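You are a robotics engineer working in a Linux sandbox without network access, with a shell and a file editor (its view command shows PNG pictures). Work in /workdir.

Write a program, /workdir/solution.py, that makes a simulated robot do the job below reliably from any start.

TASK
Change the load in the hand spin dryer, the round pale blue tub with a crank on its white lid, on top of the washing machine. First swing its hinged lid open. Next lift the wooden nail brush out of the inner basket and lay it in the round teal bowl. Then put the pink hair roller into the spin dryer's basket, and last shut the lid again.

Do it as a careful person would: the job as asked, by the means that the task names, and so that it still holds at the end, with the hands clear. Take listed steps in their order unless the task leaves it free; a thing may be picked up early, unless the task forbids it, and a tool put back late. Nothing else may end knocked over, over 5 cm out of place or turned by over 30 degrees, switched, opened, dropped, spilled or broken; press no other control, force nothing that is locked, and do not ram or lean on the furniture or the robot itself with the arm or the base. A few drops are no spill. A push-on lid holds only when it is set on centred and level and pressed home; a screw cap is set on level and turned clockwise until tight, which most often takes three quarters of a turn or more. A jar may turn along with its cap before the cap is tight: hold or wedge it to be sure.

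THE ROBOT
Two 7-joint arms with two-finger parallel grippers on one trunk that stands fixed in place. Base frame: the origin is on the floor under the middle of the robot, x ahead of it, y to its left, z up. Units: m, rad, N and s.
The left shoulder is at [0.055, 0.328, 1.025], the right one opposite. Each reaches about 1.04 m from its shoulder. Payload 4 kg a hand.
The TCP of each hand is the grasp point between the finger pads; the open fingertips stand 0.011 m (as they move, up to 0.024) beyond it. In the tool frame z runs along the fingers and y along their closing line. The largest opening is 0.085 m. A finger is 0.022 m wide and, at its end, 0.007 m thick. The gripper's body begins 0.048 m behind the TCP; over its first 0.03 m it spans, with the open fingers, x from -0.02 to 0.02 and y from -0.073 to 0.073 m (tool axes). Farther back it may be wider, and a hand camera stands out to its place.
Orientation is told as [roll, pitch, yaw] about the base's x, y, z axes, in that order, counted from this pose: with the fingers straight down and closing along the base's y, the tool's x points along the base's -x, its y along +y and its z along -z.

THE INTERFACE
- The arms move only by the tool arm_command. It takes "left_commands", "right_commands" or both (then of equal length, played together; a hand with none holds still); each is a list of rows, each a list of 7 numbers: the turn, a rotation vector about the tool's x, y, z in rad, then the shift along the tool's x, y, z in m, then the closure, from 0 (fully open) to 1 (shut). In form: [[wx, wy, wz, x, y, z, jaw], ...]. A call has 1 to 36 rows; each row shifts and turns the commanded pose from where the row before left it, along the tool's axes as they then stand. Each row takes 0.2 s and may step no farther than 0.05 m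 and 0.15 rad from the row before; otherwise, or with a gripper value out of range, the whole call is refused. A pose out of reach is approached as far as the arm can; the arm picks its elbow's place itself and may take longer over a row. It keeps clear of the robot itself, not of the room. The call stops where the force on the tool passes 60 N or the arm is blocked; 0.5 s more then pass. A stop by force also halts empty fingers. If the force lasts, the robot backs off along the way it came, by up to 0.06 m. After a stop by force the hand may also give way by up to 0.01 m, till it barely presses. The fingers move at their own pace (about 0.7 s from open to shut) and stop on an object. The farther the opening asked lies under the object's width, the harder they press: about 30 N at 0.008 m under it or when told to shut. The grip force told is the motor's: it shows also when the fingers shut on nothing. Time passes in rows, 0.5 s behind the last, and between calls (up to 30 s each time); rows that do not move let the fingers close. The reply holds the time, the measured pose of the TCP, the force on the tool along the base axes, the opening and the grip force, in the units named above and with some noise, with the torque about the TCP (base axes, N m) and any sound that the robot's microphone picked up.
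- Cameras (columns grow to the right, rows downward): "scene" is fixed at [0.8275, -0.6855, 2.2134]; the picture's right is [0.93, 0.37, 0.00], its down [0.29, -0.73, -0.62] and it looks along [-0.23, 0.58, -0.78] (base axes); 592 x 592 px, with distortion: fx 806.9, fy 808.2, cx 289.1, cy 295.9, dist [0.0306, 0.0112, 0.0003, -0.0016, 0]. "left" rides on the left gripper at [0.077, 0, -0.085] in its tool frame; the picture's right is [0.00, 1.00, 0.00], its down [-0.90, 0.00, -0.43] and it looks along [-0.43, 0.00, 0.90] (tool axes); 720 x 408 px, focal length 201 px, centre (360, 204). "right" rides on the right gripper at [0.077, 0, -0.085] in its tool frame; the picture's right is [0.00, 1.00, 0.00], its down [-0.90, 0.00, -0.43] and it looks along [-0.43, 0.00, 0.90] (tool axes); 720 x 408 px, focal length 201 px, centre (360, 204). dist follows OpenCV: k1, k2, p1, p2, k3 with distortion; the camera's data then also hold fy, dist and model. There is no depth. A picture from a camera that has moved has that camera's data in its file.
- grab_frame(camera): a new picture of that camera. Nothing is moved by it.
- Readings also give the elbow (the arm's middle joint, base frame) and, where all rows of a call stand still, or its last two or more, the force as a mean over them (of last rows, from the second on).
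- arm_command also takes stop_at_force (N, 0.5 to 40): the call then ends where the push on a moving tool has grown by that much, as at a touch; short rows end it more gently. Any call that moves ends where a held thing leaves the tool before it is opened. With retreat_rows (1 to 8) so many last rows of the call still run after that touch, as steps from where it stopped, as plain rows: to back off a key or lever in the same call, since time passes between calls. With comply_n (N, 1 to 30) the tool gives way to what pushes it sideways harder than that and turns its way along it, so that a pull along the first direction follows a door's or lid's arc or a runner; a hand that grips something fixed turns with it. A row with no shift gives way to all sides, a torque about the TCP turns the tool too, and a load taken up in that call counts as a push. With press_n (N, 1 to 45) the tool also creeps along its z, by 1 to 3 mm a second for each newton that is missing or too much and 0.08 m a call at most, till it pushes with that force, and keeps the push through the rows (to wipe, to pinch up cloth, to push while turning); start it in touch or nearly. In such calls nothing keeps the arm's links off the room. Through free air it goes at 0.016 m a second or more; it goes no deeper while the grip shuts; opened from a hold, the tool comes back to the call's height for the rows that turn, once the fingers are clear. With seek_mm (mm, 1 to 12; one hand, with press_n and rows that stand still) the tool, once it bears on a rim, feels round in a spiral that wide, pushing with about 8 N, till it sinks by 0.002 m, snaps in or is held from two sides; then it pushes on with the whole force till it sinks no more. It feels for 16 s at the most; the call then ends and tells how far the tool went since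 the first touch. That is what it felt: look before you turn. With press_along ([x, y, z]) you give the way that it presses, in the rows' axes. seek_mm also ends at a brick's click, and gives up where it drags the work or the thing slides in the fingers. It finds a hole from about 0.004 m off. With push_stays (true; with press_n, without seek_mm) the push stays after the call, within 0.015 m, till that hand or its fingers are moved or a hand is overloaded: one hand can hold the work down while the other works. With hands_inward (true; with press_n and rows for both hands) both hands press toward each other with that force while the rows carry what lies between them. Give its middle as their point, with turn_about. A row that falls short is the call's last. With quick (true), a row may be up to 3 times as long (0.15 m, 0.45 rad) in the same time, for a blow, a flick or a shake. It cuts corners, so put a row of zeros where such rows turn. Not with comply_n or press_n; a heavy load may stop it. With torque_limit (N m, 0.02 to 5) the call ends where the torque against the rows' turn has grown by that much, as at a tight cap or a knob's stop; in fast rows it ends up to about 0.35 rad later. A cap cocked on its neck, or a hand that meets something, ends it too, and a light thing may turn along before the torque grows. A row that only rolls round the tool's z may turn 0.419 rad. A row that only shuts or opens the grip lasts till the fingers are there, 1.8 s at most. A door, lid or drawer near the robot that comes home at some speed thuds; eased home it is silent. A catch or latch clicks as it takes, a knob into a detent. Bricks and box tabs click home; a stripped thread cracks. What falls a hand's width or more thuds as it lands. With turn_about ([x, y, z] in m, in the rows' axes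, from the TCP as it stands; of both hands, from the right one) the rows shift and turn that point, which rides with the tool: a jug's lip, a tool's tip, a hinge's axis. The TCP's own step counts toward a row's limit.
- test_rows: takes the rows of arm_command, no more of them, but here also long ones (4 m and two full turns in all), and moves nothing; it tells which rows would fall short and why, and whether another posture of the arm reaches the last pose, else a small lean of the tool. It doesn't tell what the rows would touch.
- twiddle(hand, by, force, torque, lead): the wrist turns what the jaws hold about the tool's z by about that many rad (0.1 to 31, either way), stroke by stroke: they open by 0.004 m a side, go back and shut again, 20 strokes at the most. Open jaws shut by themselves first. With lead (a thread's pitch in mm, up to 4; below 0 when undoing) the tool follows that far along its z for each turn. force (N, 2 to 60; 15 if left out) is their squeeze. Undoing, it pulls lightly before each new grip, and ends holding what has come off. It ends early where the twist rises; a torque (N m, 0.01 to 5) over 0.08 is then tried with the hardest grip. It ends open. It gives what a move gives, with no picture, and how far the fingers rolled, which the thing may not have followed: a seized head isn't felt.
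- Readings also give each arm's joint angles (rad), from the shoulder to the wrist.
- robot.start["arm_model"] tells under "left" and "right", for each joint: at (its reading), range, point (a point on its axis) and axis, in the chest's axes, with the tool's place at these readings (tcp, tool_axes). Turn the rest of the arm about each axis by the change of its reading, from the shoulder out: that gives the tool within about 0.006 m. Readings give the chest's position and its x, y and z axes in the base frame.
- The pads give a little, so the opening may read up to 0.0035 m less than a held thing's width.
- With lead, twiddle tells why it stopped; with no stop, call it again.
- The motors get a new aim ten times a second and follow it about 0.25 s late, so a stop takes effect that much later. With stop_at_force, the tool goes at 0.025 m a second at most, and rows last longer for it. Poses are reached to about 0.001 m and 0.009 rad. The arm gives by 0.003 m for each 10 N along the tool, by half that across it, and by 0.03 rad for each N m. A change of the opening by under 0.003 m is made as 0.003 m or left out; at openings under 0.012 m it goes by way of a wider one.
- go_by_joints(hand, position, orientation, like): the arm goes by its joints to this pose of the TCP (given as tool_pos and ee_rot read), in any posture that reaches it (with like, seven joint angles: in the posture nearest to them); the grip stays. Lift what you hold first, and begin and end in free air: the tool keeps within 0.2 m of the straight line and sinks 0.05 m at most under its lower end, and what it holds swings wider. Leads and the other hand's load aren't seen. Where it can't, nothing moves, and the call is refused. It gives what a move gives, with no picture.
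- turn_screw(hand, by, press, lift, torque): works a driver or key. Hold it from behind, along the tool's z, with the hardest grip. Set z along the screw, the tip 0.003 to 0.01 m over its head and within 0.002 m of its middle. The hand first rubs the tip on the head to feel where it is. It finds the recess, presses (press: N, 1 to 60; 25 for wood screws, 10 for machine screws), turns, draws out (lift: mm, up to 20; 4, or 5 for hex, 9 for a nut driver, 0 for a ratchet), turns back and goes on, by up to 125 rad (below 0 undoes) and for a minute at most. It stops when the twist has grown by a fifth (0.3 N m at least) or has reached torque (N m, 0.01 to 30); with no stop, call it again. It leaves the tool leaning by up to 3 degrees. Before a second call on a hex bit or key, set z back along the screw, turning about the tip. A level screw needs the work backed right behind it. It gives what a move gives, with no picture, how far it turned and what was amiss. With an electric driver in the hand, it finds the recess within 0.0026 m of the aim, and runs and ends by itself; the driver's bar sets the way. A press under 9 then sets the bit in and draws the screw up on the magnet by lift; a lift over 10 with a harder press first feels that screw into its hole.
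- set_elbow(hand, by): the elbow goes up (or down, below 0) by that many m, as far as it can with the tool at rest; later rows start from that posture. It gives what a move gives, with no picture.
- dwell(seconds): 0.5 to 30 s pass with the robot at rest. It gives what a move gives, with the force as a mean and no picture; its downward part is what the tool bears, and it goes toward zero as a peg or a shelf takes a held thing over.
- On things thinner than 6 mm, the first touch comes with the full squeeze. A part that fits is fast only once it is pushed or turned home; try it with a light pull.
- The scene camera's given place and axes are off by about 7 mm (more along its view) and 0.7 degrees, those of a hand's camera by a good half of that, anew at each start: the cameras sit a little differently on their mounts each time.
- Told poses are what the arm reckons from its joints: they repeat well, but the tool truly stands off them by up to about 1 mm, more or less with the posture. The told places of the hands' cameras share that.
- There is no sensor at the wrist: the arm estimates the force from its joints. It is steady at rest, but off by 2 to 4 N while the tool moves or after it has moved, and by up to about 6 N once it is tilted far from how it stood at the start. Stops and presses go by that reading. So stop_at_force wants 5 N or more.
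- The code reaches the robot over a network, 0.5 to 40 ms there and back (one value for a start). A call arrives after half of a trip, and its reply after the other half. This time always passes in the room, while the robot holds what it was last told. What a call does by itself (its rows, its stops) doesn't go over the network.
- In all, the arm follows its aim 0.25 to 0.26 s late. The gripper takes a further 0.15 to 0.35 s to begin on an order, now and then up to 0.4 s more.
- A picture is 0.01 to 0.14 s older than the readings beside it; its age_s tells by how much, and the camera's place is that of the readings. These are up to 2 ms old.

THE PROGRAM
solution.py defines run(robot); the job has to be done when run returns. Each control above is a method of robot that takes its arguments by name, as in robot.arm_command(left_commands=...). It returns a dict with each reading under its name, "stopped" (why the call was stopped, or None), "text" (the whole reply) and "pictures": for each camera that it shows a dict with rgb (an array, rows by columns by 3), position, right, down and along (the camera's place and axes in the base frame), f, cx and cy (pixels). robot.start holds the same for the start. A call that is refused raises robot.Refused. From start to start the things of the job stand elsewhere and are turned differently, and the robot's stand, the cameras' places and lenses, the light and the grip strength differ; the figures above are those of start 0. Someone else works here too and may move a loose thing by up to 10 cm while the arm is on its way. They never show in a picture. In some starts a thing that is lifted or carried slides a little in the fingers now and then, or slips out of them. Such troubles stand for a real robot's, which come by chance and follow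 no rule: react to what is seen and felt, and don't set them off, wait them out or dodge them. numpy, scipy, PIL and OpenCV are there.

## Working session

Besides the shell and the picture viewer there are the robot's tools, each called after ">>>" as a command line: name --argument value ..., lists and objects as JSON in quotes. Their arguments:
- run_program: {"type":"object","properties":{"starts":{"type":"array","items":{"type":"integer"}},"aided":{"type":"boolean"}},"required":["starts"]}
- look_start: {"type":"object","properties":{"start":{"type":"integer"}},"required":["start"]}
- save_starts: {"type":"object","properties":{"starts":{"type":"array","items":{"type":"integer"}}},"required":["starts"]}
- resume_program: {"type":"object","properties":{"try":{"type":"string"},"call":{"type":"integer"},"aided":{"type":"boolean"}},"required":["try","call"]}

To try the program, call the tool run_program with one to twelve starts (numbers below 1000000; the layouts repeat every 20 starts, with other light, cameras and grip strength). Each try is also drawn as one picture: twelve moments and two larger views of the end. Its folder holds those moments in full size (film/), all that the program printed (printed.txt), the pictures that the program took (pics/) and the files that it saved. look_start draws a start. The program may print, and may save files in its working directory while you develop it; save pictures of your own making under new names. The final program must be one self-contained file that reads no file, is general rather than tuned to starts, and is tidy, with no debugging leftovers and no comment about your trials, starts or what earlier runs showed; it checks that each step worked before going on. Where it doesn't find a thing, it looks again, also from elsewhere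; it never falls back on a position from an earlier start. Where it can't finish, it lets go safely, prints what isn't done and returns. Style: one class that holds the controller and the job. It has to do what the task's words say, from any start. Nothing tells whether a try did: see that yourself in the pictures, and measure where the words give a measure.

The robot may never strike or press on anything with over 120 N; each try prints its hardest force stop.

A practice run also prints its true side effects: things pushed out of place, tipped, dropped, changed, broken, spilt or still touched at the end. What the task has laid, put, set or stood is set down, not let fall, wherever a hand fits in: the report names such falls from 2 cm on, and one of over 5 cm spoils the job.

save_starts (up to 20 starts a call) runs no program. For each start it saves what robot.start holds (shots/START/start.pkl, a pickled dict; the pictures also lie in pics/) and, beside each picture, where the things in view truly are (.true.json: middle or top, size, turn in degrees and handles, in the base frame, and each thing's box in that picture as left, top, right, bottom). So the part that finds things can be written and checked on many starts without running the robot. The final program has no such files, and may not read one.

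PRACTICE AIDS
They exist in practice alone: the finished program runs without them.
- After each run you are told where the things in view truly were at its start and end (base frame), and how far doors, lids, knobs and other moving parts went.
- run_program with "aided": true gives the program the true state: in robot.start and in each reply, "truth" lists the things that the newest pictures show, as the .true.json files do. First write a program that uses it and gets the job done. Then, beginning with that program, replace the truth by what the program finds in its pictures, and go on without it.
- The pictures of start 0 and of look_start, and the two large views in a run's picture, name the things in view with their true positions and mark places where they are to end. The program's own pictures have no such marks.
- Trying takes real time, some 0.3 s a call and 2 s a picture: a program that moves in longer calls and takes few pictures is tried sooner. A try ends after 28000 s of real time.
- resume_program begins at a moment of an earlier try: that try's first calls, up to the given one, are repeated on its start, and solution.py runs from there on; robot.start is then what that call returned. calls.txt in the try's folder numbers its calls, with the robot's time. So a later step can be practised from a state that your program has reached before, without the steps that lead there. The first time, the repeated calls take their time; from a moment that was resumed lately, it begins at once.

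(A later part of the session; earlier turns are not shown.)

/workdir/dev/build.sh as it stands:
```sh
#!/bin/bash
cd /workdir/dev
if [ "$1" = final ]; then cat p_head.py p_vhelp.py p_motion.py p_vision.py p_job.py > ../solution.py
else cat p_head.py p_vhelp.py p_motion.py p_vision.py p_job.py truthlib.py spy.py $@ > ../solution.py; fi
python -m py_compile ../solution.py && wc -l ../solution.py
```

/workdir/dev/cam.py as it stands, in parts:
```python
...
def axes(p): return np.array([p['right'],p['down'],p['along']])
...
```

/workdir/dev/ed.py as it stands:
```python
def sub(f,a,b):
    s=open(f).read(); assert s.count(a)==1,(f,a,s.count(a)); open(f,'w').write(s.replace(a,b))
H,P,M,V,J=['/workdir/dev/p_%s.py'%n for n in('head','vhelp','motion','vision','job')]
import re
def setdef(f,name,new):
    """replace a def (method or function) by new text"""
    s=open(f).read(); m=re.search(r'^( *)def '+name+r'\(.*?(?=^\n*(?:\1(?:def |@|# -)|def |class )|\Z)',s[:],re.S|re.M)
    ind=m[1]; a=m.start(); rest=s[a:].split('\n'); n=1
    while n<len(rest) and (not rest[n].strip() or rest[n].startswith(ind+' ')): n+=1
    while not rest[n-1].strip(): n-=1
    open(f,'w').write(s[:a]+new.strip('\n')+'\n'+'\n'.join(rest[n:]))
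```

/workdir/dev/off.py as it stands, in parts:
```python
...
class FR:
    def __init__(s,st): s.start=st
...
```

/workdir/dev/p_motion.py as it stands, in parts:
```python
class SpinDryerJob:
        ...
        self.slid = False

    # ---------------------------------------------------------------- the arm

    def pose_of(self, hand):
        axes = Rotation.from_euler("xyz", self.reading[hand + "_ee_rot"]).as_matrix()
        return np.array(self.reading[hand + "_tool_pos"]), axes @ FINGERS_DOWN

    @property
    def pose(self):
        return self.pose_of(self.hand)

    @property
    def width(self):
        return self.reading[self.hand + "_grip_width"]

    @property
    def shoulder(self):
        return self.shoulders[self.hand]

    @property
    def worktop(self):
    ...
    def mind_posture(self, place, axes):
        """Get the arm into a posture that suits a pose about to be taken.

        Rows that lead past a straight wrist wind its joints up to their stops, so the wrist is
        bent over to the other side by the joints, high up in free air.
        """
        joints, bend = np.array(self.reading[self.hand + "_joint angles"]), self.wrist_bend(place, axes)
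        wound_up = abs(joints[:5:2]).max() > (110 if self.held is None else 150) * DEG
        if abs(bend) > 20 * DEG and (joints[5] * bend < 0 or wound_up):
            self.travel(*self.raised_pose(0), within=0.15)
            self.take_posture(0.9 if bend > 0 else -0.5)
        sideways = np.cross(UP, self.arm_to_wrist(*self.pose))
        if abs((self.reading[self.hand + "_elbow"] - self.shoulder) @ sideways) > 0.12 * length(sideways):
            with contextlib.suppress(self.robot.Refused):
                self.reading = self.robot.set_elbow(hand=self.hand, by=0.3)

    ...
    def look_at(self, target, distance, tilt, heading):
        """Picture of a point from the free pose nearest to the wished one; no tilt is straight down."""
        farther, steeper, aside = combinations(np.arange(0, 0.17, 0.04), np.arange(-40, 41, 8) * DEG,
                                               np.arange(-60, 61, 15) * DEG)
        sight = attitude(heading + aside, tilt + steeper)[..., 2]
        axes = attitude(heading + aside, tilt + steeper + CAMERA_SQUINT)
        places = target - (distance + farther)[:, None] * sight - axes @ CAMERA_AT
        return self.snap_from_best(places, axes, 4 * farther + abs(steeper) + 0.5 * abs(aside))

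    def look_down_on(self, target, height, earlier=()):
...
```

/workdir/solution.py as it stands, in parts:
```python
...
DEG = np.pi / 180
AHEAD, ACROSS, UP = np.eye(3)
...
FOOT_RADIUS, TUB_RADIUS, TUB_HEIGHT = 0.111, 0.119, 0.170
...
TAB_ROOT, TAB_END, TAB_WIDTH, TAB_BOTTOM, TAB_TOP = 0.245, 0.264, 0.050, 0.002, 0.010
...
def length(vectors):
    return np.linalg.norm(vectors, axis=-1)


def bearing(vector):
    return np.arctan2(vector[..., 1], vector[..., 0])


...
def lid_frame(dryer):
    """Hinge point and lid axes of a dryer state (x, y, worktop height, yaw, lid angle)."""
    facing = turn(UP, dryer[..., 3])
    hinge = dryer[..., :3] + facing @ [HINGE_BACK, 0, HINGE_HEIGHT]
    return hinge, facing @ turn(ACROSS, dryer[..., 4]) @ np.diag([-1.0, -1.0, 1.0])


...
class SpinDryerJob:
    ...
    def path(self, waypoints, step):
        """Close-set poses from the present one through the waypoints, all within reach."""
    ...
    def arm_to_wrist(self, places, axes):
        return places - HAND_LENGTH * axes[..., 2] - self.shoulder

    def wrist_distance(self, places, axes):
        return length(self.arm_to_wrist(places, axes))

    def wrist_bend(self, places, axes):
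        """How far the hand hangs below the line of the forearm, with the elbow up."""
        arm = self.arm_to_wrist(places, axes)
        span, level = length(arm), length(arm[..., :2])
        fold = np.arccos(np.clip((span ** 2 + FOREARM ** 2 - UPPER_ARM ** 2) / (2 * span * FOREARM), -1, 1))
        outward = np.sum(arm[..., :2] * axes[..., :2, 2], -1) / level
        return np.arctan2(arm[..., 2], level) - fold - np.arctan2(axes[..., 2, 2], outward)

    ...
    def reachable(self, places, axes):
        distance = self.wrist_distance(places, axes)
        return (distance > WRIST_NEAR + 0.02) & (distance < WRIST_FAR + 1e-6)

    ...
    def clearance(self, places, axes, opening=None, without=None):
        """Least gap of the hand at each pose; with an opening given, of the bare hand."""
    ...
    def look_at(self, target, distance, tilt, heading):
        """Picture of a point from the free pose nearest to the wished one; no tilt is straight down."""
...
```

```bash
cd /workdir; cat dev/p_vision.py
```

```text
    # ----------------------------------------------------------------- seeing

    def develop(self, picture, camera):
        """A picture with its colour cast taken out and the hand's own parts marked as not clear."""
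        image = np.float32(picture["rgb"]) / 255
        greys = cv2.blur(image, (3, 3))[::3, ::3].reshape(-1, 3)
        greys = greys[(greys.max(1) < 0.97) & (greys.min(1) > 0.6 * greys.max(1))]
        greys = greys[greys.sum(1) >= np.percentile(greys.sum(1), 60)]
        white = np.median(greys / greys.mean(1, keepdims=True), 0)
        image = np.minimum(image / white, 1 / white.max())
        view = {
            "eye": np.array(picture["position"]),
            "axes": np.array([picture["right"], picture["down"], picture["along"]]),
            "lens": np.array([[picture["f"], 0, picture["cx"] - 0.5],
                              [0, picture.get("fy", picture["f"]), picture["cy"] - 0.5], [0, 0, 1]]),
            "dist": np.array(picture.get("dist", np.zeros(5)), float),
            "blurred": {blur: cv2.GaussianBlur(image, (0, 0), blur) for blur in (FINE, COARSE)},
            "clear": np.ones(image.shape[:2], np.float32),
        }
        view["hsv"] = cv2.cvtColor(view["blurred"][FINE], cv2.COLOR_RGB2HSV)
        view["burnt"] = view["hsv"][..., 2] > 0.96 / white.max()
        if camera == "scene":
            view["eye"] += self.scene_error
        else:
            place, axes = view["tool"] = self.pose_of(camera)
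            swing = turn(axes @ self.mount_error[3:], 1.0)
            view["eye"] = place + swing @ (view["eye"] - place) + axes @ self.mount_error[:3]
            view["axes"] = view["axes"] @ swing.T
            balls = np.vstack([hand_balls(self.reading[camera + "_grip_width"]), self.held_balls()])
            for ball in balls[(balls[:, 2] > -0.095) & (balls[:, 0] < 0.06)]:
                rim = place + axes @ ball[:3] + (ball[3] + 0.005) * ring(12) @ view["axes"]
                cv2.fillConvexPoly(view["clear"], np.int32(project(view, rim)), 0)
        return view

    def snap(self, camera=None):
        camera = camera or self.hand
        reply = self.robot.grab_frame(camera=camera)
        self.reading = {**self.reading, **reply}
        return self.develop(reply["pictures"][camera], camera)

    def calibrate_camera(self):
        """Measure how the hand camera sits: its place by the pads, its turn by swinging about it."""
        def by_pads(error):
            for blur, spread in ((COARSE, 0.004), (FINE, 0.001)):
                error, score = maximise(lambda errors: pad_likeness(views, errors, blur),
                                        error, [spread] * 3 + [0] * 3, 8)
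            return error, score

        place, axes = self.resting_pose()
        self.travel(place + 0.16 * AHEAD, axes)
        views = [self.snap()]
        error, _ = by_pads(np.zeros(6))
        place, axes = self.pose
        lens = CAMERA_AT + error[:3]
        for swing in ([0, -0.2, 0.45], [0, -0.2, -0.45]):
            turned = turn(np.array(swing), 1.0) @ axes
            self.move([(place + (axes - turned) @ lens, turned)])
            views.append(self.snap())
        points = worktop_grid(self.worktop, 0.014)
        points = points[np.all([sample(view["clear"], project(view, points[None]))[0] for view in views], 0)]
        error, _ = maximise(lambda errors: view_agreement(views, points, errors),
                            by_pads(error)[0], [0] * 3 + [0.5 * DEG] * 3, 7)
        error, score = by_pads(error)
        if score > 0.4:
            self.mount_error = error

    def search(self, name, hint, spot, measure):
        """Measure a thing near a hint, or else wherever it is spotted from ever new places."""
        def guesses():
            if hint is not None:
                yield hint
            yield from spot(self.snap("scene"))
            self.travel(*self.resting_pose())
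            for camera in (self.hand, "scene"):
                yield from spot(self.snap(camera))
            for x, y in itertools.product((0.58, 0.72), (0.35, 0.1, -0.15)):
                target = np.array([x, y * np.sign(self.shoulder[1]), self.worktop])
                yield from spot(self.look_down_on(target, 0.38))

        if not any(map(measure, itertools.chain(guesses(), guesses()))):
            raise LookupError(f"the {name} is nowhere to be seen")

    def spot_dryer(self, *views):
        """Rough states at which the dryer shows: one or none."""
        feet = worktop_grid(self.worktop, 0.012)
        scores = sum(tub_likeness(view, feet) for view in views)
        turned = (0, 0) if self.dryer is None else self.dryer[3:]
        return [np.array([*feet[np.argmax(scores)], *turned])] if scores.max() > 0.25 else []

    def measure_dryer(self, guess):
        """Fit the dryer to two close pictures, and to new ones if those were badly aimed."""
        self.dryer = guess
        for _ in range(3):
            hinge, lid = lid_frame(self.dryer)
            mouth = self.dryer[:3] + TUB_HEIGHT * UP
            if self.held is not None:
                aims = (mouth, 0.24, 0), (mouth, 0.24, 20 * DEG)
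            elif self.dryer[4] < 20 * DEG:
                aims = (mouth, 0.27, 15 * DEG), (hinge + TAB_ROOT * lid[:, 0], 0.2, 50 * DEG)
            else:
                aims = (hinge + 0.15 * lid[:, 0], 0.3, 70 * DEG), (mouth, 0.25, 35 * DEG)
            views = [self.look_at(*aim, self.dryer[3]) for aim in aims]
            state, score = max((fit_dryer(views, start) for start in [self.dryer, *self.spot_dryer(*views)]),
                               key=lambda fit: fit[1])
            if score < 0.36:
                return False
            change, self.dryer = state - self.dryer, state
            if length(change[:3]) < 0.04 and length(change[3:]) < 20 * DEG:
                break
        return True

    def find_dryer(self):
        self.search("spin dryer", self.dryer, self.spot_dryer, self.measure_dryer)

    def dryer_moved(self):
        view = self.snap()
        shift = drift(lambda states: dryer_likeness([view], states, COARSE), self.dryer, 0.004)
        self.dryer = self.dryer + shift
        return length(shift) > MOVED

    def spot_bowl(self, *views):
        """Rough foot points at which the bowl shows: one or none."""
        feet = worktop_grid(self.worktop, 0.01)
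        scores = sum(bowl_likeness(view, feet, 0.012) for view in views)
        return [feet[np.argmax(scores)]] if scores.max() > 0.45 else []

    def measure_bowl(self, guess):
        """Fit the bowl's rim from above, and line the scene camera up on it."""
        self.bowl = guess
        view = self.look_down_on(guess + BOWL_HEIGHT * UP, 0.24)
        for rough in self.spot_bowl(view):
            self.bowl, _ = fit_bowl(view, rough)
            in_scene, score = fit_bowl(self.snap("scene"), self.bowl)
            if score > 0.3:
                self.scene_error += self.bowl - in_scene
            return True
        return False

    def find_bowl(self):
        self.search("bowl", self.bowl, self.spot_bowl, self.measure_bowl)

    def bowl_moved(self):
        views = self.snap(), self.snap("scene")
        shift = drift(lambda feet: sum(bowl_likeness(view, feet, 0.004) for view in views), self.bowl, 0.003)
        self.bowl = self.bowl + shift
        return length(shift) > MOVED

    def load_patches(self, view, kind, near):
        """Patches of a load's colour and size about the dryer, as (place, pixels), nearest first."""
        found = []
        for patch in colour_patches(view, kind):
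            place = on_level(view, patch.mean(0), self.worktop + BASKET_FLOOR + 0.025)
            if length(place[:2] - self.dryer[:2]) > BASKET_RADIUS:
                place = on_level(view, patch.mean(0), self.worktop + 0.025)
            ray, (ahead, aside) = place - view["eye"], place[:2] - self.dryer[:2]
            area = len(patch) * (ray @ view["axes"][2]) ** 3 / length(ray) / view["lens"][0, 0] ** 2
            if (0.15 < area / np.prod(SIZE[kind][:2]) < 1.8 and -0.4 < ahead < 0.11 and abs(aside) < 0.65
                    and all(length(place - other) > 0.08 for other, _ in found)):
                found.append((place, patch))
        return sorted(found, key=lambda pair: length(pair[0] - near))

    def measure_load(self, kind, guess):
        """Fit a load to pictures from two sides; tells whether one lies near the guess."""
        views, sightings = [], []
        while len(views) < (4 if sightings else 2):
            views.append(self.look_down_on(guess, 0.21, views))
            seen = self.load_patches(views[-1], kind, guess)
            if not seen or length(seen[0][0] - guess) > 0.15:
                continue
            guess, patch = seen[0]
            for other in sightings:
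                pair = other, (views[-1], patch)
                (middle, axes), misfit = fit_load(kind, pair, guess, self.floor_under(guess))
                if misfit < 0.8 * len(views) and middle[2] < self.floor_under(middle) + 0.09:
                    self.loads[kind] = self.at_rest(kind, middle, axes)
                    self.note_clutter([view for view, _ in pair])
                    return True
            sightings.append((views[-1], patch))
        return False

    def at_rest(self, kind, middle, axes):
        """A fitted pose, set level on the floor under it where it nearly is so."""
        upward = axes[:, np.argmax(abs(axes[2]))]
        about = np.cross(upward * np.sign(upward[2]), UP)
        level = turn(about, 1.0) @ axes
        height = self.floor_under(middle) + half_height(kind, level)
        if length(about) < 0.35 and abs(middle[2] - height) < (0.01 if kind == BRUSH else 0.016):
            return np.array([*middle[:2], height]), level
        return middle, axes

    def note_clutter(self, views):
        """Mark where other coloured things stand on the worktop, by all the views."""
        points = worktop_grid(self.worktop + CLUTTER_HEIGHT - 0.005, 0.005)
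        points = points[(length((points - self.dryer[:3])[:, :2]) > TUB_RADIUS + 0.02)
                        & (length((points - self.bowl)[:, :2]) > BOWL_RADIUS + 0.012)]
        for view in views:
            mask = cv2.morphologyEx(np.uint8(colour_mask(view, "clutter")), cv2.MORPH_OPEN, np.ones((7, 7)))
            if len(points):
                points = points[sample(mask, project(view, points[None]))[0] > 0.5]
        self.clutter = cKDTree(points[:, :2]) if len(points) else None

    def find_load(self, kind):
        hint = self.loads.pop(kind, [None])[0]
        near = self.dryer[:3] if hint is None else hint
        self.search(kind, hint, lambda view: [place for place, _ in self.load_patches(view, kind, near)[:2]],
                    lambda guess: self.measure_load(kind, guess))

    def load_moved(self, kind):
        view, (middle, axes) = self.snap(), self.loads[kind]
        shift = drift(lambda middles: load_likeness(view, kind, axes, middles), middle, 0.0025)
        self.loads[kind] = middle + shift, axes
        return length(shift) > MOVED or load_likeness(view, kind, axes, (middle + shift)[None])[0] < 0.1
```

```bash
cd /workdir; cat dev/wind.py; for r in 016 017 018 021; do python dev/wind.py $r; done | cut -c1-220; cat dev/p_head.py
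```

```text
import re,glob,pickle,sys,numpy as np
for d in sorted(glob.glob(f'runs/{sys.argv[1]}_start*')):
    o=[]; prev=None; was=False; top=0
    for l in open(d+'/log.txt'):
        if 'did not get' in l: o.append('STUCK'); break
        if not l.startswith('#'): continue
        q=np.array(re.search(r'\|q\[(.*?)\]',l)[1].split(),float); n=l.split()[0]; who=l.split()[2].split('/'); lean=re.search(r'lean(\d+)',l)[1]
        now=(int(abs(q[[0,2]]).max()>2.0), int(abs(q[[4,6]]).max()>2.0)); top=max(top,abs(q[::2]).max())
        if prev and now!=was: o.append(f"{n[1:]}:{who[0][:6]}{'.L' if 'look_at' in who else ''}{'.E' if 'raise_elbow' in who else ''} {prev}>{lean} {'S'*now[0]}{'W'*now[1]}")
        prev,was=lean,now
    print(d[9:],top,'; '.join(o))
start22 2.7 53:set_do 41>40 W; 55:set_do 40>40 ; 67:find_l 45>45 W; 70:pick_u 45>90 ; 137:shut_l.L 40>76 W; 139:withdr 76>35 
start40 2.2 67:pick_u 45>45 W; 68:pick_u 45>25 ; 127:shut_l.L 60>60 S; 128:shut_l.L 60>90 
start47 2.8 123:shut_l 60>60 W; 128:shut_l.L 60>90 ; 132:shut_l.L 41>76 W; 135:withdr 76>35 
start41 2.7 67:pick_u 45>45 W; 68:pick_u 45>10 ; 122:shut_l 60>61 W; 128:shut_l.L 90>39 
start44 1.9 
start46 2.8 81:find_l 45>45 W; 85:find_l 45>90 
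start48 1.5 
start49 2.1 67:pick_u 45>45 W; 68:pick_u 45>15 
start60 2.7 10:open_l.L 41>75 W; 14:open_l 90>119 
start61 2.2 67:find_l 15>45 W; 70:pick_u 45>10 
start62 2.3 74:look_d 15>45 S; 77:find_l 45>90 SW; 78:find_l 90>38 
start63 1.7 
start65 1.7 
start68 1.6 
start64 1.9 
start66 1.9 
start67 2.6 128:shut_l.L 40>76 W; 131:withdr 76>35 
start69 2.2 112:find_l 45>45 W; 113:find_l 45>15 ; 119:find_l 45>45 W; 120:find_l 45>15 ; 161:find_l 45>45 W; 162:find_l 45>15 
start80 2.1 67:pick_u 45>45 W; 68:pick_u 45>24 
start82 2.5 129:shut_l.L 41>75 W; 131:withdr 75>35 
start85 1.7 
start87 2.2 130:withdr 76>76 W; STUCK
"""Change the load of the hand spin dryer: lid open, brush to the bowl, roller in, lid shut."""

import contextlib
import itertools

import cv2
import numpy as np
from scipy.optimize import least_squares
from scipy.spatial import cKDTree
from scipy.spatial.transform import Rotation

DEG = np.pi / 180
AHEAD, ACROSS, UP = np.eye(3)

# The robot (m, N).
FINGERS_DOWN = np.diag([-1.0, 1.0, -1.0])
FULL_OPENING = 0.085
HALF_FINGER = 0.011
CAMERA_AT = np.array([0.077, 0.0, -0.085])
CAMERA_SQUINT = 25.5 * DEG
UPPER_ARM, FOREARM, HAND_LENGTH = 0.421, 0.314, 0.309
WRIST_NEAR, WRIST_FAR = 0.265, 0.724
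TOUCH, BUMP = 6.0, 10.0  # forces that end a guarded move
MOVED = 0.0065  # a thing seen this far off its place has been moved
SQUEEZE = 0.013  # the most by which a guarded move may cut into the margins of the models
UPWARD = 105 * DEG  # the hand's lean at the tab of the wide-open lid

# Where the search for things begins; all places and heights are then measured.
WORKTOP_HEIGHT = 0.85
SEARCH_X, SEARCH_Y = (0.42, 1.05), (-0.62, 0.62)

# The spin dryer. Heights count from the worktop. Places on the lid are given as
# (out from the hinge, along the hinge, above the hinge) with the lid shut.
FOOT_RADIUS, TUB_RADIUS, TUB_HEIGHT = 0.111, 0.119, 0.170
BASKET_RADIUS, BASKET_HEIGHT, BASKET_FLOOR = 0.102, 0.164, 0.042
HINGE_BACK, HINGE_HEIGHT = 0.124, 0.175
LID_RADIUS, LID_TOP = 0.122, 0.008
TAB_ROOT, TAB_END, TAB_WIDTH, TAB_BOTTOM, TAB_TOP = 0.245, 0.264, 0.050, 0.002, 0.010
SHUT = 2.5 * DEG
TUB_PROFILE = np.array([(0, 0.032), (0.088, 0.032), (0.096, 0.164), (0.112, 0.165),
                        (0.113, 0.171), (0.122, 0.171), (0.123, 0)])

# The bowl and the two loads. A load's long axis is its own x.
BOWL_RADIUS, BOWL_HEIGHT, BOWL_FLOOR = 0.069, 0.060, 0.006
BOWL_PROFILE = np.array([(0, 0.006), (0.046, 0.006), (0.059, 0.020), (0.066, 0.060),
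                         (0.070, 0.060), (0.071, 0)])
CLUTTER_HEIGHT = 0.05
BRUSH, ROLLER = "nail brush", "hair roller"
SIZE = {BRUSH: np.array([0.095, 0.038, 0.029]), ROLLER: np.array([0.064, 0.030, 0.030])}

# Range of hue (degrees), range of saturation and least brightness.
COLOURS = {"tub": ((145, 220), (0.055, 0.38), 0.12), "bowl": ((166, 205), (0.42, 1.0), 0.04),
           "clutter": ((100, 300), (0.30, 1.0), 0.06),
           BRUSH: ((14, 60), (0.09, 1.0), 0.10), ROLLER: ((315, 368), (0.10, 1.0), 0.13)}
# A load is cut out with each of these factors on its least saturation.
STRICTNESS = (1.0, 1.4, 2.0, 2.8)
# Where a load's colour is burnt out, it is paler and has these hues.
BURNT_HUES = {BRUSH: (25, 66), ROLLER: (288, 355)}
# Two blurs (pixels).
FINE, COARSE = 0.8, 2.2


def turn(axis, angle):
    """Rotation matrix about an axis, or a stack of them for many angles."""
    return Rotation.from_rotvec(np.asarray(angle)[..., None] * axis).as_matrix()


def attitude(heading, lean):
    """Tool axes with the fingers leaning from straight down toward a heading, camera on top."""
    return turn(UP, heading) @ turn(ACROSS, -np.asarray(lean)) @ np.diag([1.0, -1.0, -1.0])


def length(vectors):
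    return np.linalg.norm(vectors, axis=-1)


def bearing(vector):
    return np.arctan2(vector[..., 1], vector[..., 0])


def wrap(angle, period=2 * np.pi):
    return (angle + period / 2) % period - period / 2


def ring(count):
    """Level unit vectors, evenly spread."""
    return turn(UP, np.linspace(0, 2 * np.pi, count, endpoint=False)) @ AHEAD


def combinations(*values):
    """Every combination of the values, as one array for each argument."""
    return np.array(list(itertools.product(*values)), float).T


def tip_depth(opening):
    """How far the fingertips stand beyond the TCP."""
    return np.interp(opening, [0, 0.03, 0.055, 0.07, 0.085], [0.024, 0.0235, 0.0205, 0.017, 0.011])


def hand_balls(opening):
    """The gripper, its cameras and the wrist as balls (x, y, z, radius) in the tool frame."""
    tip, half = tip_depth(opening), opening / 2
    knuckle_y = np.interp(opening, [0, 0.055, 0.085], [0.057, 0.064, 0.065])
    knuckle_z = np.interp(opening, [0, 0.055, 0.085], [-0.064, -0.081, -0.091])
    balls = [(0.078, 0, -0.099, 0.021)]
    balls += [(0.062, y, -0.148, 0.022) for y in (-0.028, 0, 0.028)]
    balls += [(0, y, -0.07, 0.021) for y in (-0.018, 0, 0.018)]
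    balls += [(0.03 * x, 0.03 * y, -0.108, 0.008) for x, y, _ in ring(8)]
    balls += [(0, 0, z, 0.039) for z in np.arange(-0.125, -0.22, -0.018)]
    balls += [(0, 0, z, 0.05) for z in (-0.25, -0.28, -HAND_LENGTH)]
    balls += [(-0.052, y, z, 0.004) for y in (-0.014, 0.014) for z in (-0.086, -0.103, -0.12)]
    for x, y in itertools.product((-1, 1), repeat=2):
        balls.append((0.008 * x, (half + 0.0035) * y, tip - 0.003, 0.0035))
        balls += [(0.005 * x, (half + 0.006) * y, tip - z, 0.006) for z in (0.013, 0.024, 0.035)]
        balls += list(np.linspace((0.008 * x, (half + 0.026) * y, tip - 0.049, 0.007),
                                  (0.008 * x, knuckle_y * y, knuckle_z, 0.007), 5))
        balls += list(np.linspace((0.013 * x, (half + 0.008) * y, tip - 0.043, 0.007),
                                  (0.013 * x, 0.013 * y, -0.08, 0.007), 4, endpoint=False))
    return np.array(balls)


def distance_to_vessel(points, foot, profile):
    """Signed distance to a round vessel given by its (radius, height) profile."""
    radius, height = length(points[..., :2] - foot[:2]), points[..., 2] - foot[2]
    nearest = np.full(radius.shape, np.inf)
    for (r0, h0), (dr, dh) in zip(profile, np.diff(profile, axis=0)):
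        part = np.clip(((radius - r0) * dr + (height - h0) * dh) / (dr * dr + dh * dh), 0, 1)
        nearest = np.minimum(nearest, np.hypot(radius - r0 - part * dr, height - h0 - part * dh))
    return np.where(height < np.interp(radius, *profile.T), -nearest, nearest)


def distance_to_block(*overhangs):
    """Signed distance to a block, from how far a point lies beyond it in each direction."""
    overhangs = np.stack(overhangs, -1)
    return length(np.maximum(overhangs, 0)) + np.minimum(overhangs.max(-1), 0)


def lid_frame(dryer):
    """Hinge point and lid axes of a dryer state (x, y, worktop height, yaw, lid angle)."""
    facing = turn(UP, dryer[..., 3])
    hinge = dryer[..., :3] + facing @ [HINGE_BACK, 0, HINGE_HEIGHT]
    return hinge, facing @ turn(ACROSS, dryer[..., 4]) @ np.diag([-1.0, -1.0, 1.0])


def lit_corners(kind, axes):
    """Points that span the well-lit part of a load, from its middle: of the brush, only the top face."""
    half = SIZE[kind] / 2
    if kind == ROLLER:
        return np.array([(end, y, z) for end in (-1, 1) for y, z, _ in ring(24)]) * half @ axes.T
    order = [0, 1, 2] if abs(axes[2, 2]) > abs(axes[2, 1]) else [0, 2, 1]
    rim = ring(16) @ turn(UP, np.pi / 16)
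    face = np.sign(rim.round(6)) * (half[order] - 0.008) + 0.0065 * rim
    return (face + np.sign(axes[2, order[2]]) * half[order] * UP) @ axes.T[order]


def half_height(kind, axes):
    """How far a load that is turned so reaches below its middle."""
    along, across, up = np.moveaxis(abs(axes[..., 2, :]) * SIZE[kind] / 2, -1, 0)
    return along + (np.hypot(across, up) if kind == ROLLER else across + up)
```

```bash
cd /workdir; cat dev/off.py | head -40; cat > dev/t22.py <<'E'
import sys,pickle,numpy as np
sys.path.insert(0,'/workdir')
import solution as S
from solution import *
class R:
    start=pickle.load(open('shots/0/start.pkl','rb'))
    class Refused(Exception): pass
Job=S.SpinDryerJob
j=Job.__new__(Job); Job.__init__(j,R)
def snap_from_best(places,axes,cost):
    cramped = 200 * np.maximum(0.035 - j.clearance(places, axes), 0)
    tot=cost + cramped + 20 * ~j.reachable(places, axes)
    b=np.argmin(tot); p,a=places[b],axes[b]
    n=np.cross(UP,j.arm_to_wrist(p,a)); n/=length(n)
    return f"l{np.degrees(np.arccos(-a[2,2])):4.0f} h{np.degrees(bearing(a[:,2])):4.0f} b{np.degrees(j.wrist_bend(p,a)):4.0f} s{np.degrees(np.arcsin(a[:,2]@n)):4.0f} w{j.wrist_distance(p,a):.2f}"
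j.snap_from_best=snap_from_best
for x in (0.72,0.74,0.78,0.82,0.9):
  for y in (0.0,0.15,0.29,0.36):
    j.dryer=np.array([x,y,0.85,0.03,0]); out=[]
    for ang in (0,1.65,48*DEG):
        j.dryer[4]=ang
        hinge, lid = lid_frame(j.dryer); mouth = j.dryer[:3] + TUB_HEIGHT * UP
        aims = ((mouth, 0.27, 15 * DEG), (hinge + TAB_ROOT * lid[:, 0], 0.2, 50 * DEG)) if ang==0 else ((hinge + 0.15 * lid[:, 0], 0.3, 70 * DEG), (mouth, 0.25, 35 * DEG))
        out+=[j.look_at(*aim,0.03) for aim in aims[(ang==0):]]
    print(x,y,' | '.join(out))
E
python dev/t22.py
```

```text
import pickle,glob,time,sys
from PIL import Image
exec(''.join(open(f'dev/{n}.py').read() for n in 'p_head p_vhelp p_motion p_vision p_job truthlib'.split()))
np.set_printoptions(precision=3,suppress=True,linewidth=200)
def ld(f): return pickle.load(open(f,'rb'))
class FR:
    def __init__(s,st): s.start=st
def jobof(run): return SpinDryerJob(FR(ld(run+'/start.pk')))
def viewof(j,f):
    d=ld(f); j.reading=d['reading']; j.hand=d['hand']; j.held=d['held']; j.mount_error=d.get('mount',np.zeros(6)); return j.develop(d['pic'],d['cam']),d['truth']
SC=np.array([1e3,1e3,1e3,57.3,57.3])
CAMAX=np.array([[0,1,0],[-np.cos(CAMERA_SQUINT),0,-np.sin(CAMERA_SQUINT)],[-np.sin(CAMERA_SQUINT),0,np.cos(CAMERA_SQUINT)]])
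import os
MOUNT=ld('dev/mount.pk') if os.path.exists('dev/mount.pk') else {}
def cview(j,f,s):
    v,T=viewof(j,f)
    if 'scene' not in f: v['eye']=v['eye']+v['axes'].T@CAMAX@MOUNT[s]
    return v,T
0.72 0.0 l  76 h   2 b -22 s  63 w0.39 | l  96 h   2 b -49 s  50 w0.48 | l  60 h   2 b  15 s  43 w0.51 | l  96 h   2 b -65 s  62 w0.41 | l  60 h   2 b  15 s  43 w0.51
0.72 0.15 l  76 h  17 b -11 s  70 w0.36 | l  96 h   2 b -56 s  33 w0.39 | l  60 h   2 b   2 s  30 w0.42 | l  96 h   2 b -72 s  47 w0.30 | l  60 h   2 b   2 s  30 w0.42
0.72 0.29 l  76 h  32 b  -2 s  73 w0.34 | l  96 h   2 b -58 s  11 w0.34 | l  60 h   2 b  -4 s  10 w0.38 | l  96 h  17 b -74 s  57 w0.30 | l  60 h   2 b  -4 s  10 w0.38
0.72 0.36 l  76 h -28 b -19 s -69 w0.31 | l  96 h   2 b -58 s  -2 w0.34 | l  60 h   2 b  -5 s  -2 w0.38 | l  96 h -28 b -76 s -74 w0.38 | l  60 h   2 b  -5 s  -2 w0.38
0.74 0.0 l  76 h   2 b -24 s  61 w0.40 | l  96 h   2 b -48 s  48 w0.49 | l  60 h   2 b  15 s  41 w0.52 | l  96 h   2 b -63 s  60 w0.42 | l  60 h   2 b  15 s  41 w0.52
0.74 0.15 l  76 h  17 b -16 s  68 w0.37 | l  96 h   2 b -54 s  32 w0.41 | l  60 h   2 b   2 s  29 w0.44 | l  96 h   2 b -71 s  44 w0.31 | l  60 h   2 b   2 s  29 w0.44
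0.74 0.29 l  76 h -28 b -38 s -58 w0.29 | l  96 h   2 b -57 s  10 w0.36 | l  60 h   2 b  -4 s   9 w0.40 | l  96 h  17 b -72 s  54 w0.32 | l  60 h   2 b  -4 s   9 w0.40
0.74 0.36 l  76 h -28 b -22 s -67 w0.33 | l  96 h   2 b -57 s  -2 w0.36 | l  60 h   2 b  -4 s  -2 w0.39 | l  96 h -13 b -72 s -46 w0.29 | l  60 h   2 b  -4 s  -2 w0.39
0.78 0.0 l  76 h   2 b -26 s  57 w0.42 | l  96 h   2 b -44 s  44 w0.52 | l  60 h   2 b  15 s  39 w0.54 | l  96 h   2 b -60 s  55 w0.44 | l  60 h   2 b  15 s  39 w0.54
0.78 0.15 l  76 h   2 b -44 s  42 w0.31 | l  96 h   2 b -51 s  29 w0.44 | l  60 h   2 b   3 s  26 w0.47 | l  96 h   2 b -67 s  39 w0.34 | l  60 h   2 b   3 s  26 w0.47
0.78 0.29 l  76 h  17 b -43 s  48 w0.30 | l  96 h   2 b -54 s   9 w0.40 | l  60 h   2 b  -3 s   9 w0.43 | l  96 h -13 b -70 s -29 w0.30 | l  60 h   2 b  -3 s   9 w0.43
0.78 0.36 l  68 h   2 b -32 s  -2 w0.29 | l  96 h   2 b -54 s  -2 w0.40 | l  60 h   2 b  -3 s  -1 w0.43 | l  96 h -13 b -69 s -42 w0.32 | l  60 h   2 b  -3 s  -1 w0.43
0.82 0.0 l  76 h   2 b -26 s  53 w0.44 | l  96 h   2 b -41 s  42 w0.55 | l  60 h   2 b  16 s  36 w0.57 | l  96 h   2 b -56 s  51 w0.46 | l  60 h   2 b  16 s  36 w0.57
0.82 0.15 l  76 h   2 b -43 s  37 w0.34 | l  96 h   2 b -48 s  27 w0.47 | l  60 h   2 b   4 s  24 w0.50 | l  96 h   2 b -64 s  35 w0.37 | l  60 h   2 b   4 s  24 w0.50
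0.82 0.29 l  76 h -13 b -50 s -23 w0.29 | l  96 h   2 b -51 s   9 w0.43 | l  60 h   2 b  -1 s   8 w0.46 | l  96 h   2 b -68 s  12 w0.32 | l  60 h   2 b  -1 s   8 w0.46
0.82 0.36 l  76 h -13 b -46 s -36 w0.31 | l  96 h   2 b -51 s  -1 w0.43 | l  60 h   2 b  -1 s  -1 w0.46 | l  96 h   2 b -68 s  -2 w0.31 | l  60 h   2 b  -1 s  -1 w0.46
0.9 0.0 l  76 h   2 b -24 s  45 w0.49 | l  96 h   2 b -32 s  37 w0.61 | l  60 h   2 b  22 s  32 w0.63 | l  96 h   2 b -49 s  44 w0.52 | l  60 h   2 b  22 s  32 w0.63
0.9 0.15 l  76 h   2 b -38 s  31 w0.40 | l  96 h   2 b -40 s  23 w0.54 | l  60 h   2 b  10 s  21 w0.56 | l  96 h   2 b -57 s  29 w0.43 | l  60 h   2 b  10 s  21 w0.56
0.9 0.29 l  76 h   2 b -45 s  10 w0.36 | l  96 h   2 b -43 s   7 w0.51 | l  60 h   2 b   5 s   7 w0.53 | l  96 h   2 b -61 s  10 w0.39 | l  60 h   2 b   5 s   7 w0.53
0.9 0.36 l  76 h   2 b -45 s  -1 w0.35 | l  96 h   2 b -44 s  -1 w0.51 | l  60 h   2 b   4 s  -1 w0.53 | l  96 h   2 b -61 s  -1 w0.39 | l  60 h   2 b   4 s  -1 w0.53
```

```bash
cd /workdir; mkdir -p dev/bak3; cp dev/p_*.py dev/bak3/; python - <<'E'
exec(open('dev/ed.py').read())
sub(M,'''        return self.snap_from_best(places, axes, 4 * farther + abs(steeper) + 0.5 * abs(aside))
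''','''        bend = self.wrist_bend(places, axes)
        awkward = 3 * np.maximum(25 * DEG - abs(bend), 0) + 0.3 * (bend * self.joints[5] < 0)
        return self.snap_from_best(places, axes, awkward + 4 * farther + abs(steeper) + 0.5 * abs(aside))
''')
sub(M,'''    @property
    def shoulder(self):''','''    @property
    def joints(self):
        return np.array(self.reading[self.hand + "_joint angles"])

    @property
    def shoulder(self):''')
sub(M,'''joints, bend = np.array(self.reading[self.hand + "_joint angles"]), self.wrist_bend(place, axes)''','''joints, bend = self.joints, self.wrist_bend(place, axes)''')
E
dev/build.sh; sed -i 's/^j.snap_from_best=snap_from_best/j.snap_from_best=snap_from_best; j.reading=dict(j.reading)/; s/^        out+=\[j.look_at/        j.reading["left_joint angles"]=[0,0,0,1,0,1 if ang==0 else -1,0]\n        out+=[j.look_at/' dev/t22.py; python dev/t22.py; awk 'length>110{print FILENAME": "FNR": "$0}' dev/p_*.py
```

```text
1333 ../solution.py
0.72 0.0 l  76 h  17 b  28 s  75 w0.49 | l  96 h   2 b -49 s  50 w0.48 | l  76 h   2 b -25 s  55 w0.43 | l  96 h   2 b -65 s  62 w0.41 | l  76 h   2 b -25 s  55 w0.43
0.72 0.15 l  76 h  32 b  52 s  75 w0.45 | l  96 h   2 b -56 s  33 w0.39 | l  68 h -13 b -25 s   4 w0.34 | l  96 h   2 b -72 s  47 w0.30 | l  68 h -13 b -25 s   4 w0.34
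0.72 0.29 l  76 h  47 b  62 s  74 w0.44 | l  96 h   2 b -58 s  11 w0.34 | l  68 h   2 b -25 s  12 w0.32 | l  96 h  17 b -74 s  57 w0.30 | l  68 h   2 b -25 s  12 w0.32
0.72 0.36 l  76 h -43 b  43 s -75 w0.41 | l  96 h   2 b -58 s  -2 w0.34 | l  68 h   2 b -26 s  -2 w0.32 | l  96 h -28 b -76 s -74 w0.38 | l  68 h   2 b -26 s  -2 w0.32
0.74 0.0 l  68 h  17 b  33 s  66 w0.51 | l  96 h   2 b -48 s  48 w0.49 | l  76 h   2 b -25 s  53 w0.45 | l  96 h   2 b -63 s  60 w0.42 | l  76 h   2 b -25 s  53 w0.45
0.74 0.15 l  76 h  32 b  44 s  75 w0.46 | l  96 h   2 b -54 s  32 w0.41 | l  76 h   2 b -40 s  37 w0.34 | l  96 h   2 b -71 s  44 w0.31 | l  76 h   2 b -40 s  37 w0.34
0.74 0.29 l  76 h  47 b  57 s  75 w0.45 | l  96 h   2 b -57 s  10 w0.36 | l  68 h   2 b -24 s  11 w0.34 | l  96 h  17 b -72 s  54 w0.32 | l  68 h   2 b -24 s  11 w0.34
0.74 0.36 l  76 h -43 b  36 s -75 w0.42 | l  96 h   2 b -57 s  -2 w0.36 | l  68 h   2 b -25 s  -2 w0.34 | l  96 h -13 b -72 s -46 w0.29 | l  68 h   2 b -25 s  -2 w0.34
0.78 0.0 l  68 h  17 b  27 s  64 w0.53 | l  96 h   2 b -44 s  44 w0.52 | l  76 h   2 b -24 s  49 w0.47 | l  96 h   2 b -60 s  55 w0.44 | l  76 h   2 b -24 s  49 w0.47
0.78 0.15 l  76 h  32 b  31 s  75 w0.49 | l  96 h   2 b -51 s  29 w0.44 | l  76 h   2 b -38 s  34 w0.37 | l  96 h   2 b -67 s  39 w0.34 | l  76 h   2 b -38 s  34 w0.37
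0.78 0.29 l  76 h  47 b  46 s  75 w0.48 | l  96 h   2 b -54 s   9 w0.40 | l  68 h   2 b -23 s  10 w0.37 | l  96 h -13 b -70 s -29 w0.30 | l  68 h   2 b -23 s  10 w0.37
0.78 0.36 l  76 h -43 b  25 s -75 w0.45 | l  96 h   2 b -54 s  -2 w0.40 | l  68 h   2 b -23 s  -2 w0.37 | l  96 h -13 b -69 s -42 w0.32 | l  68 h   2 b -23 s  -2 w0.37
0.82 0.0 l  76 h   2 b -26 s  53 w0.44 | l  96 h   2 b -41 s  42 w0.55 | l  76 h   2 b -23 s  46 w0.50 | l  96 h   2 b -56 s  51 w0.46 | l  76 h   2 b -23 s  46 w0.50
0.82 0.15 l  76 h   2 b -43 s  37 w0.34 | l  96 h   2 b -48 s  27 w0.47 | l  76 h   2 b -36 s  30 w0.41 | l  96 h   2 b -64 s  35 w0.37 | l  76 h   2 b -36 s  30 w0.41
0.82 0.29 l  76 h  47 b  37 s  75 w0.51 | l  96 h   2 b -51 s   9 w0.43 | l  76 h   2 b -42 s  10 w0.36 | l  96 h   2 b -68 s  12 w0.32 | l  76 h   2 b -42 s  10 w0.36
0.82 0.36 l  76 h -13 b -46 s -36 w0.31 | l  96 h   2 b -51 s  -1 w0.43 | l  76 h   2 b -42 s  -1 w0.36 | l  96 h   2 b -68 s  -2 w0.31 | l  76 h   2 b -42 s  -1 w0.36
0.9 0.0 l  76 h   2 b -24 s  45 w0.49 | l  96 h   2 b -32 s  37 w0.61 | l  76 h -13 b -28 s  15 w0.50 | l  96 h   2 b -49 s  44 w0.52 | l  76 h -13 b -28 s  15 w0.50
0.9 0.15 l  76 h   2 b -38 s  31 w0.40 | l  96 h   2 b -40 s  23 w0.54 | l  76 h   2 b -30 s  26 w0.48 | l  96 h   2 b -57 s  29 w0.43 | l  76 h   2 b -30 s  26 w0.48
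0.9 0.29 l  76 h   2 b -45 s  10 w0.36 | l  96 h   2 b -43 s   7 w0.51 | l  76 h   2 b -35 s   9 w0.44 | l  96 h   2 b -61 s  10 w0.39 | l  76 h   2 b -35 s   9 w0.44
0.9 0.36 l  76 h   2 b -45 s  -1 w0.35 | l  96 h   2 b -44 s  -1 w0.51 | l  76 h   2 b -35 s  -1 w0.44 | l  96 h   2 b -61 s  -1 w0.39 | l  76 h   2 b -35 s  -1 w0.44
dev/p_job.py: 118:         cost = self.tightness(gaps) + self.strain(places, axes) + 0.1 * abs(aside) + 8 * tilt ** 2 + 3 * offset
dev/p_vhelp.py: 38:         mask = cv2.morphologyEx(np.uint8(colour_mask(view, kind, strictness)), cv2.MORPH_OPEN, np.ones((3, 3)))
dev/p_vhelp.py: 110:     on_tub = [(radius * side + height * UP, side, face) for radius, height, face in circles for side in ring(36)]
```

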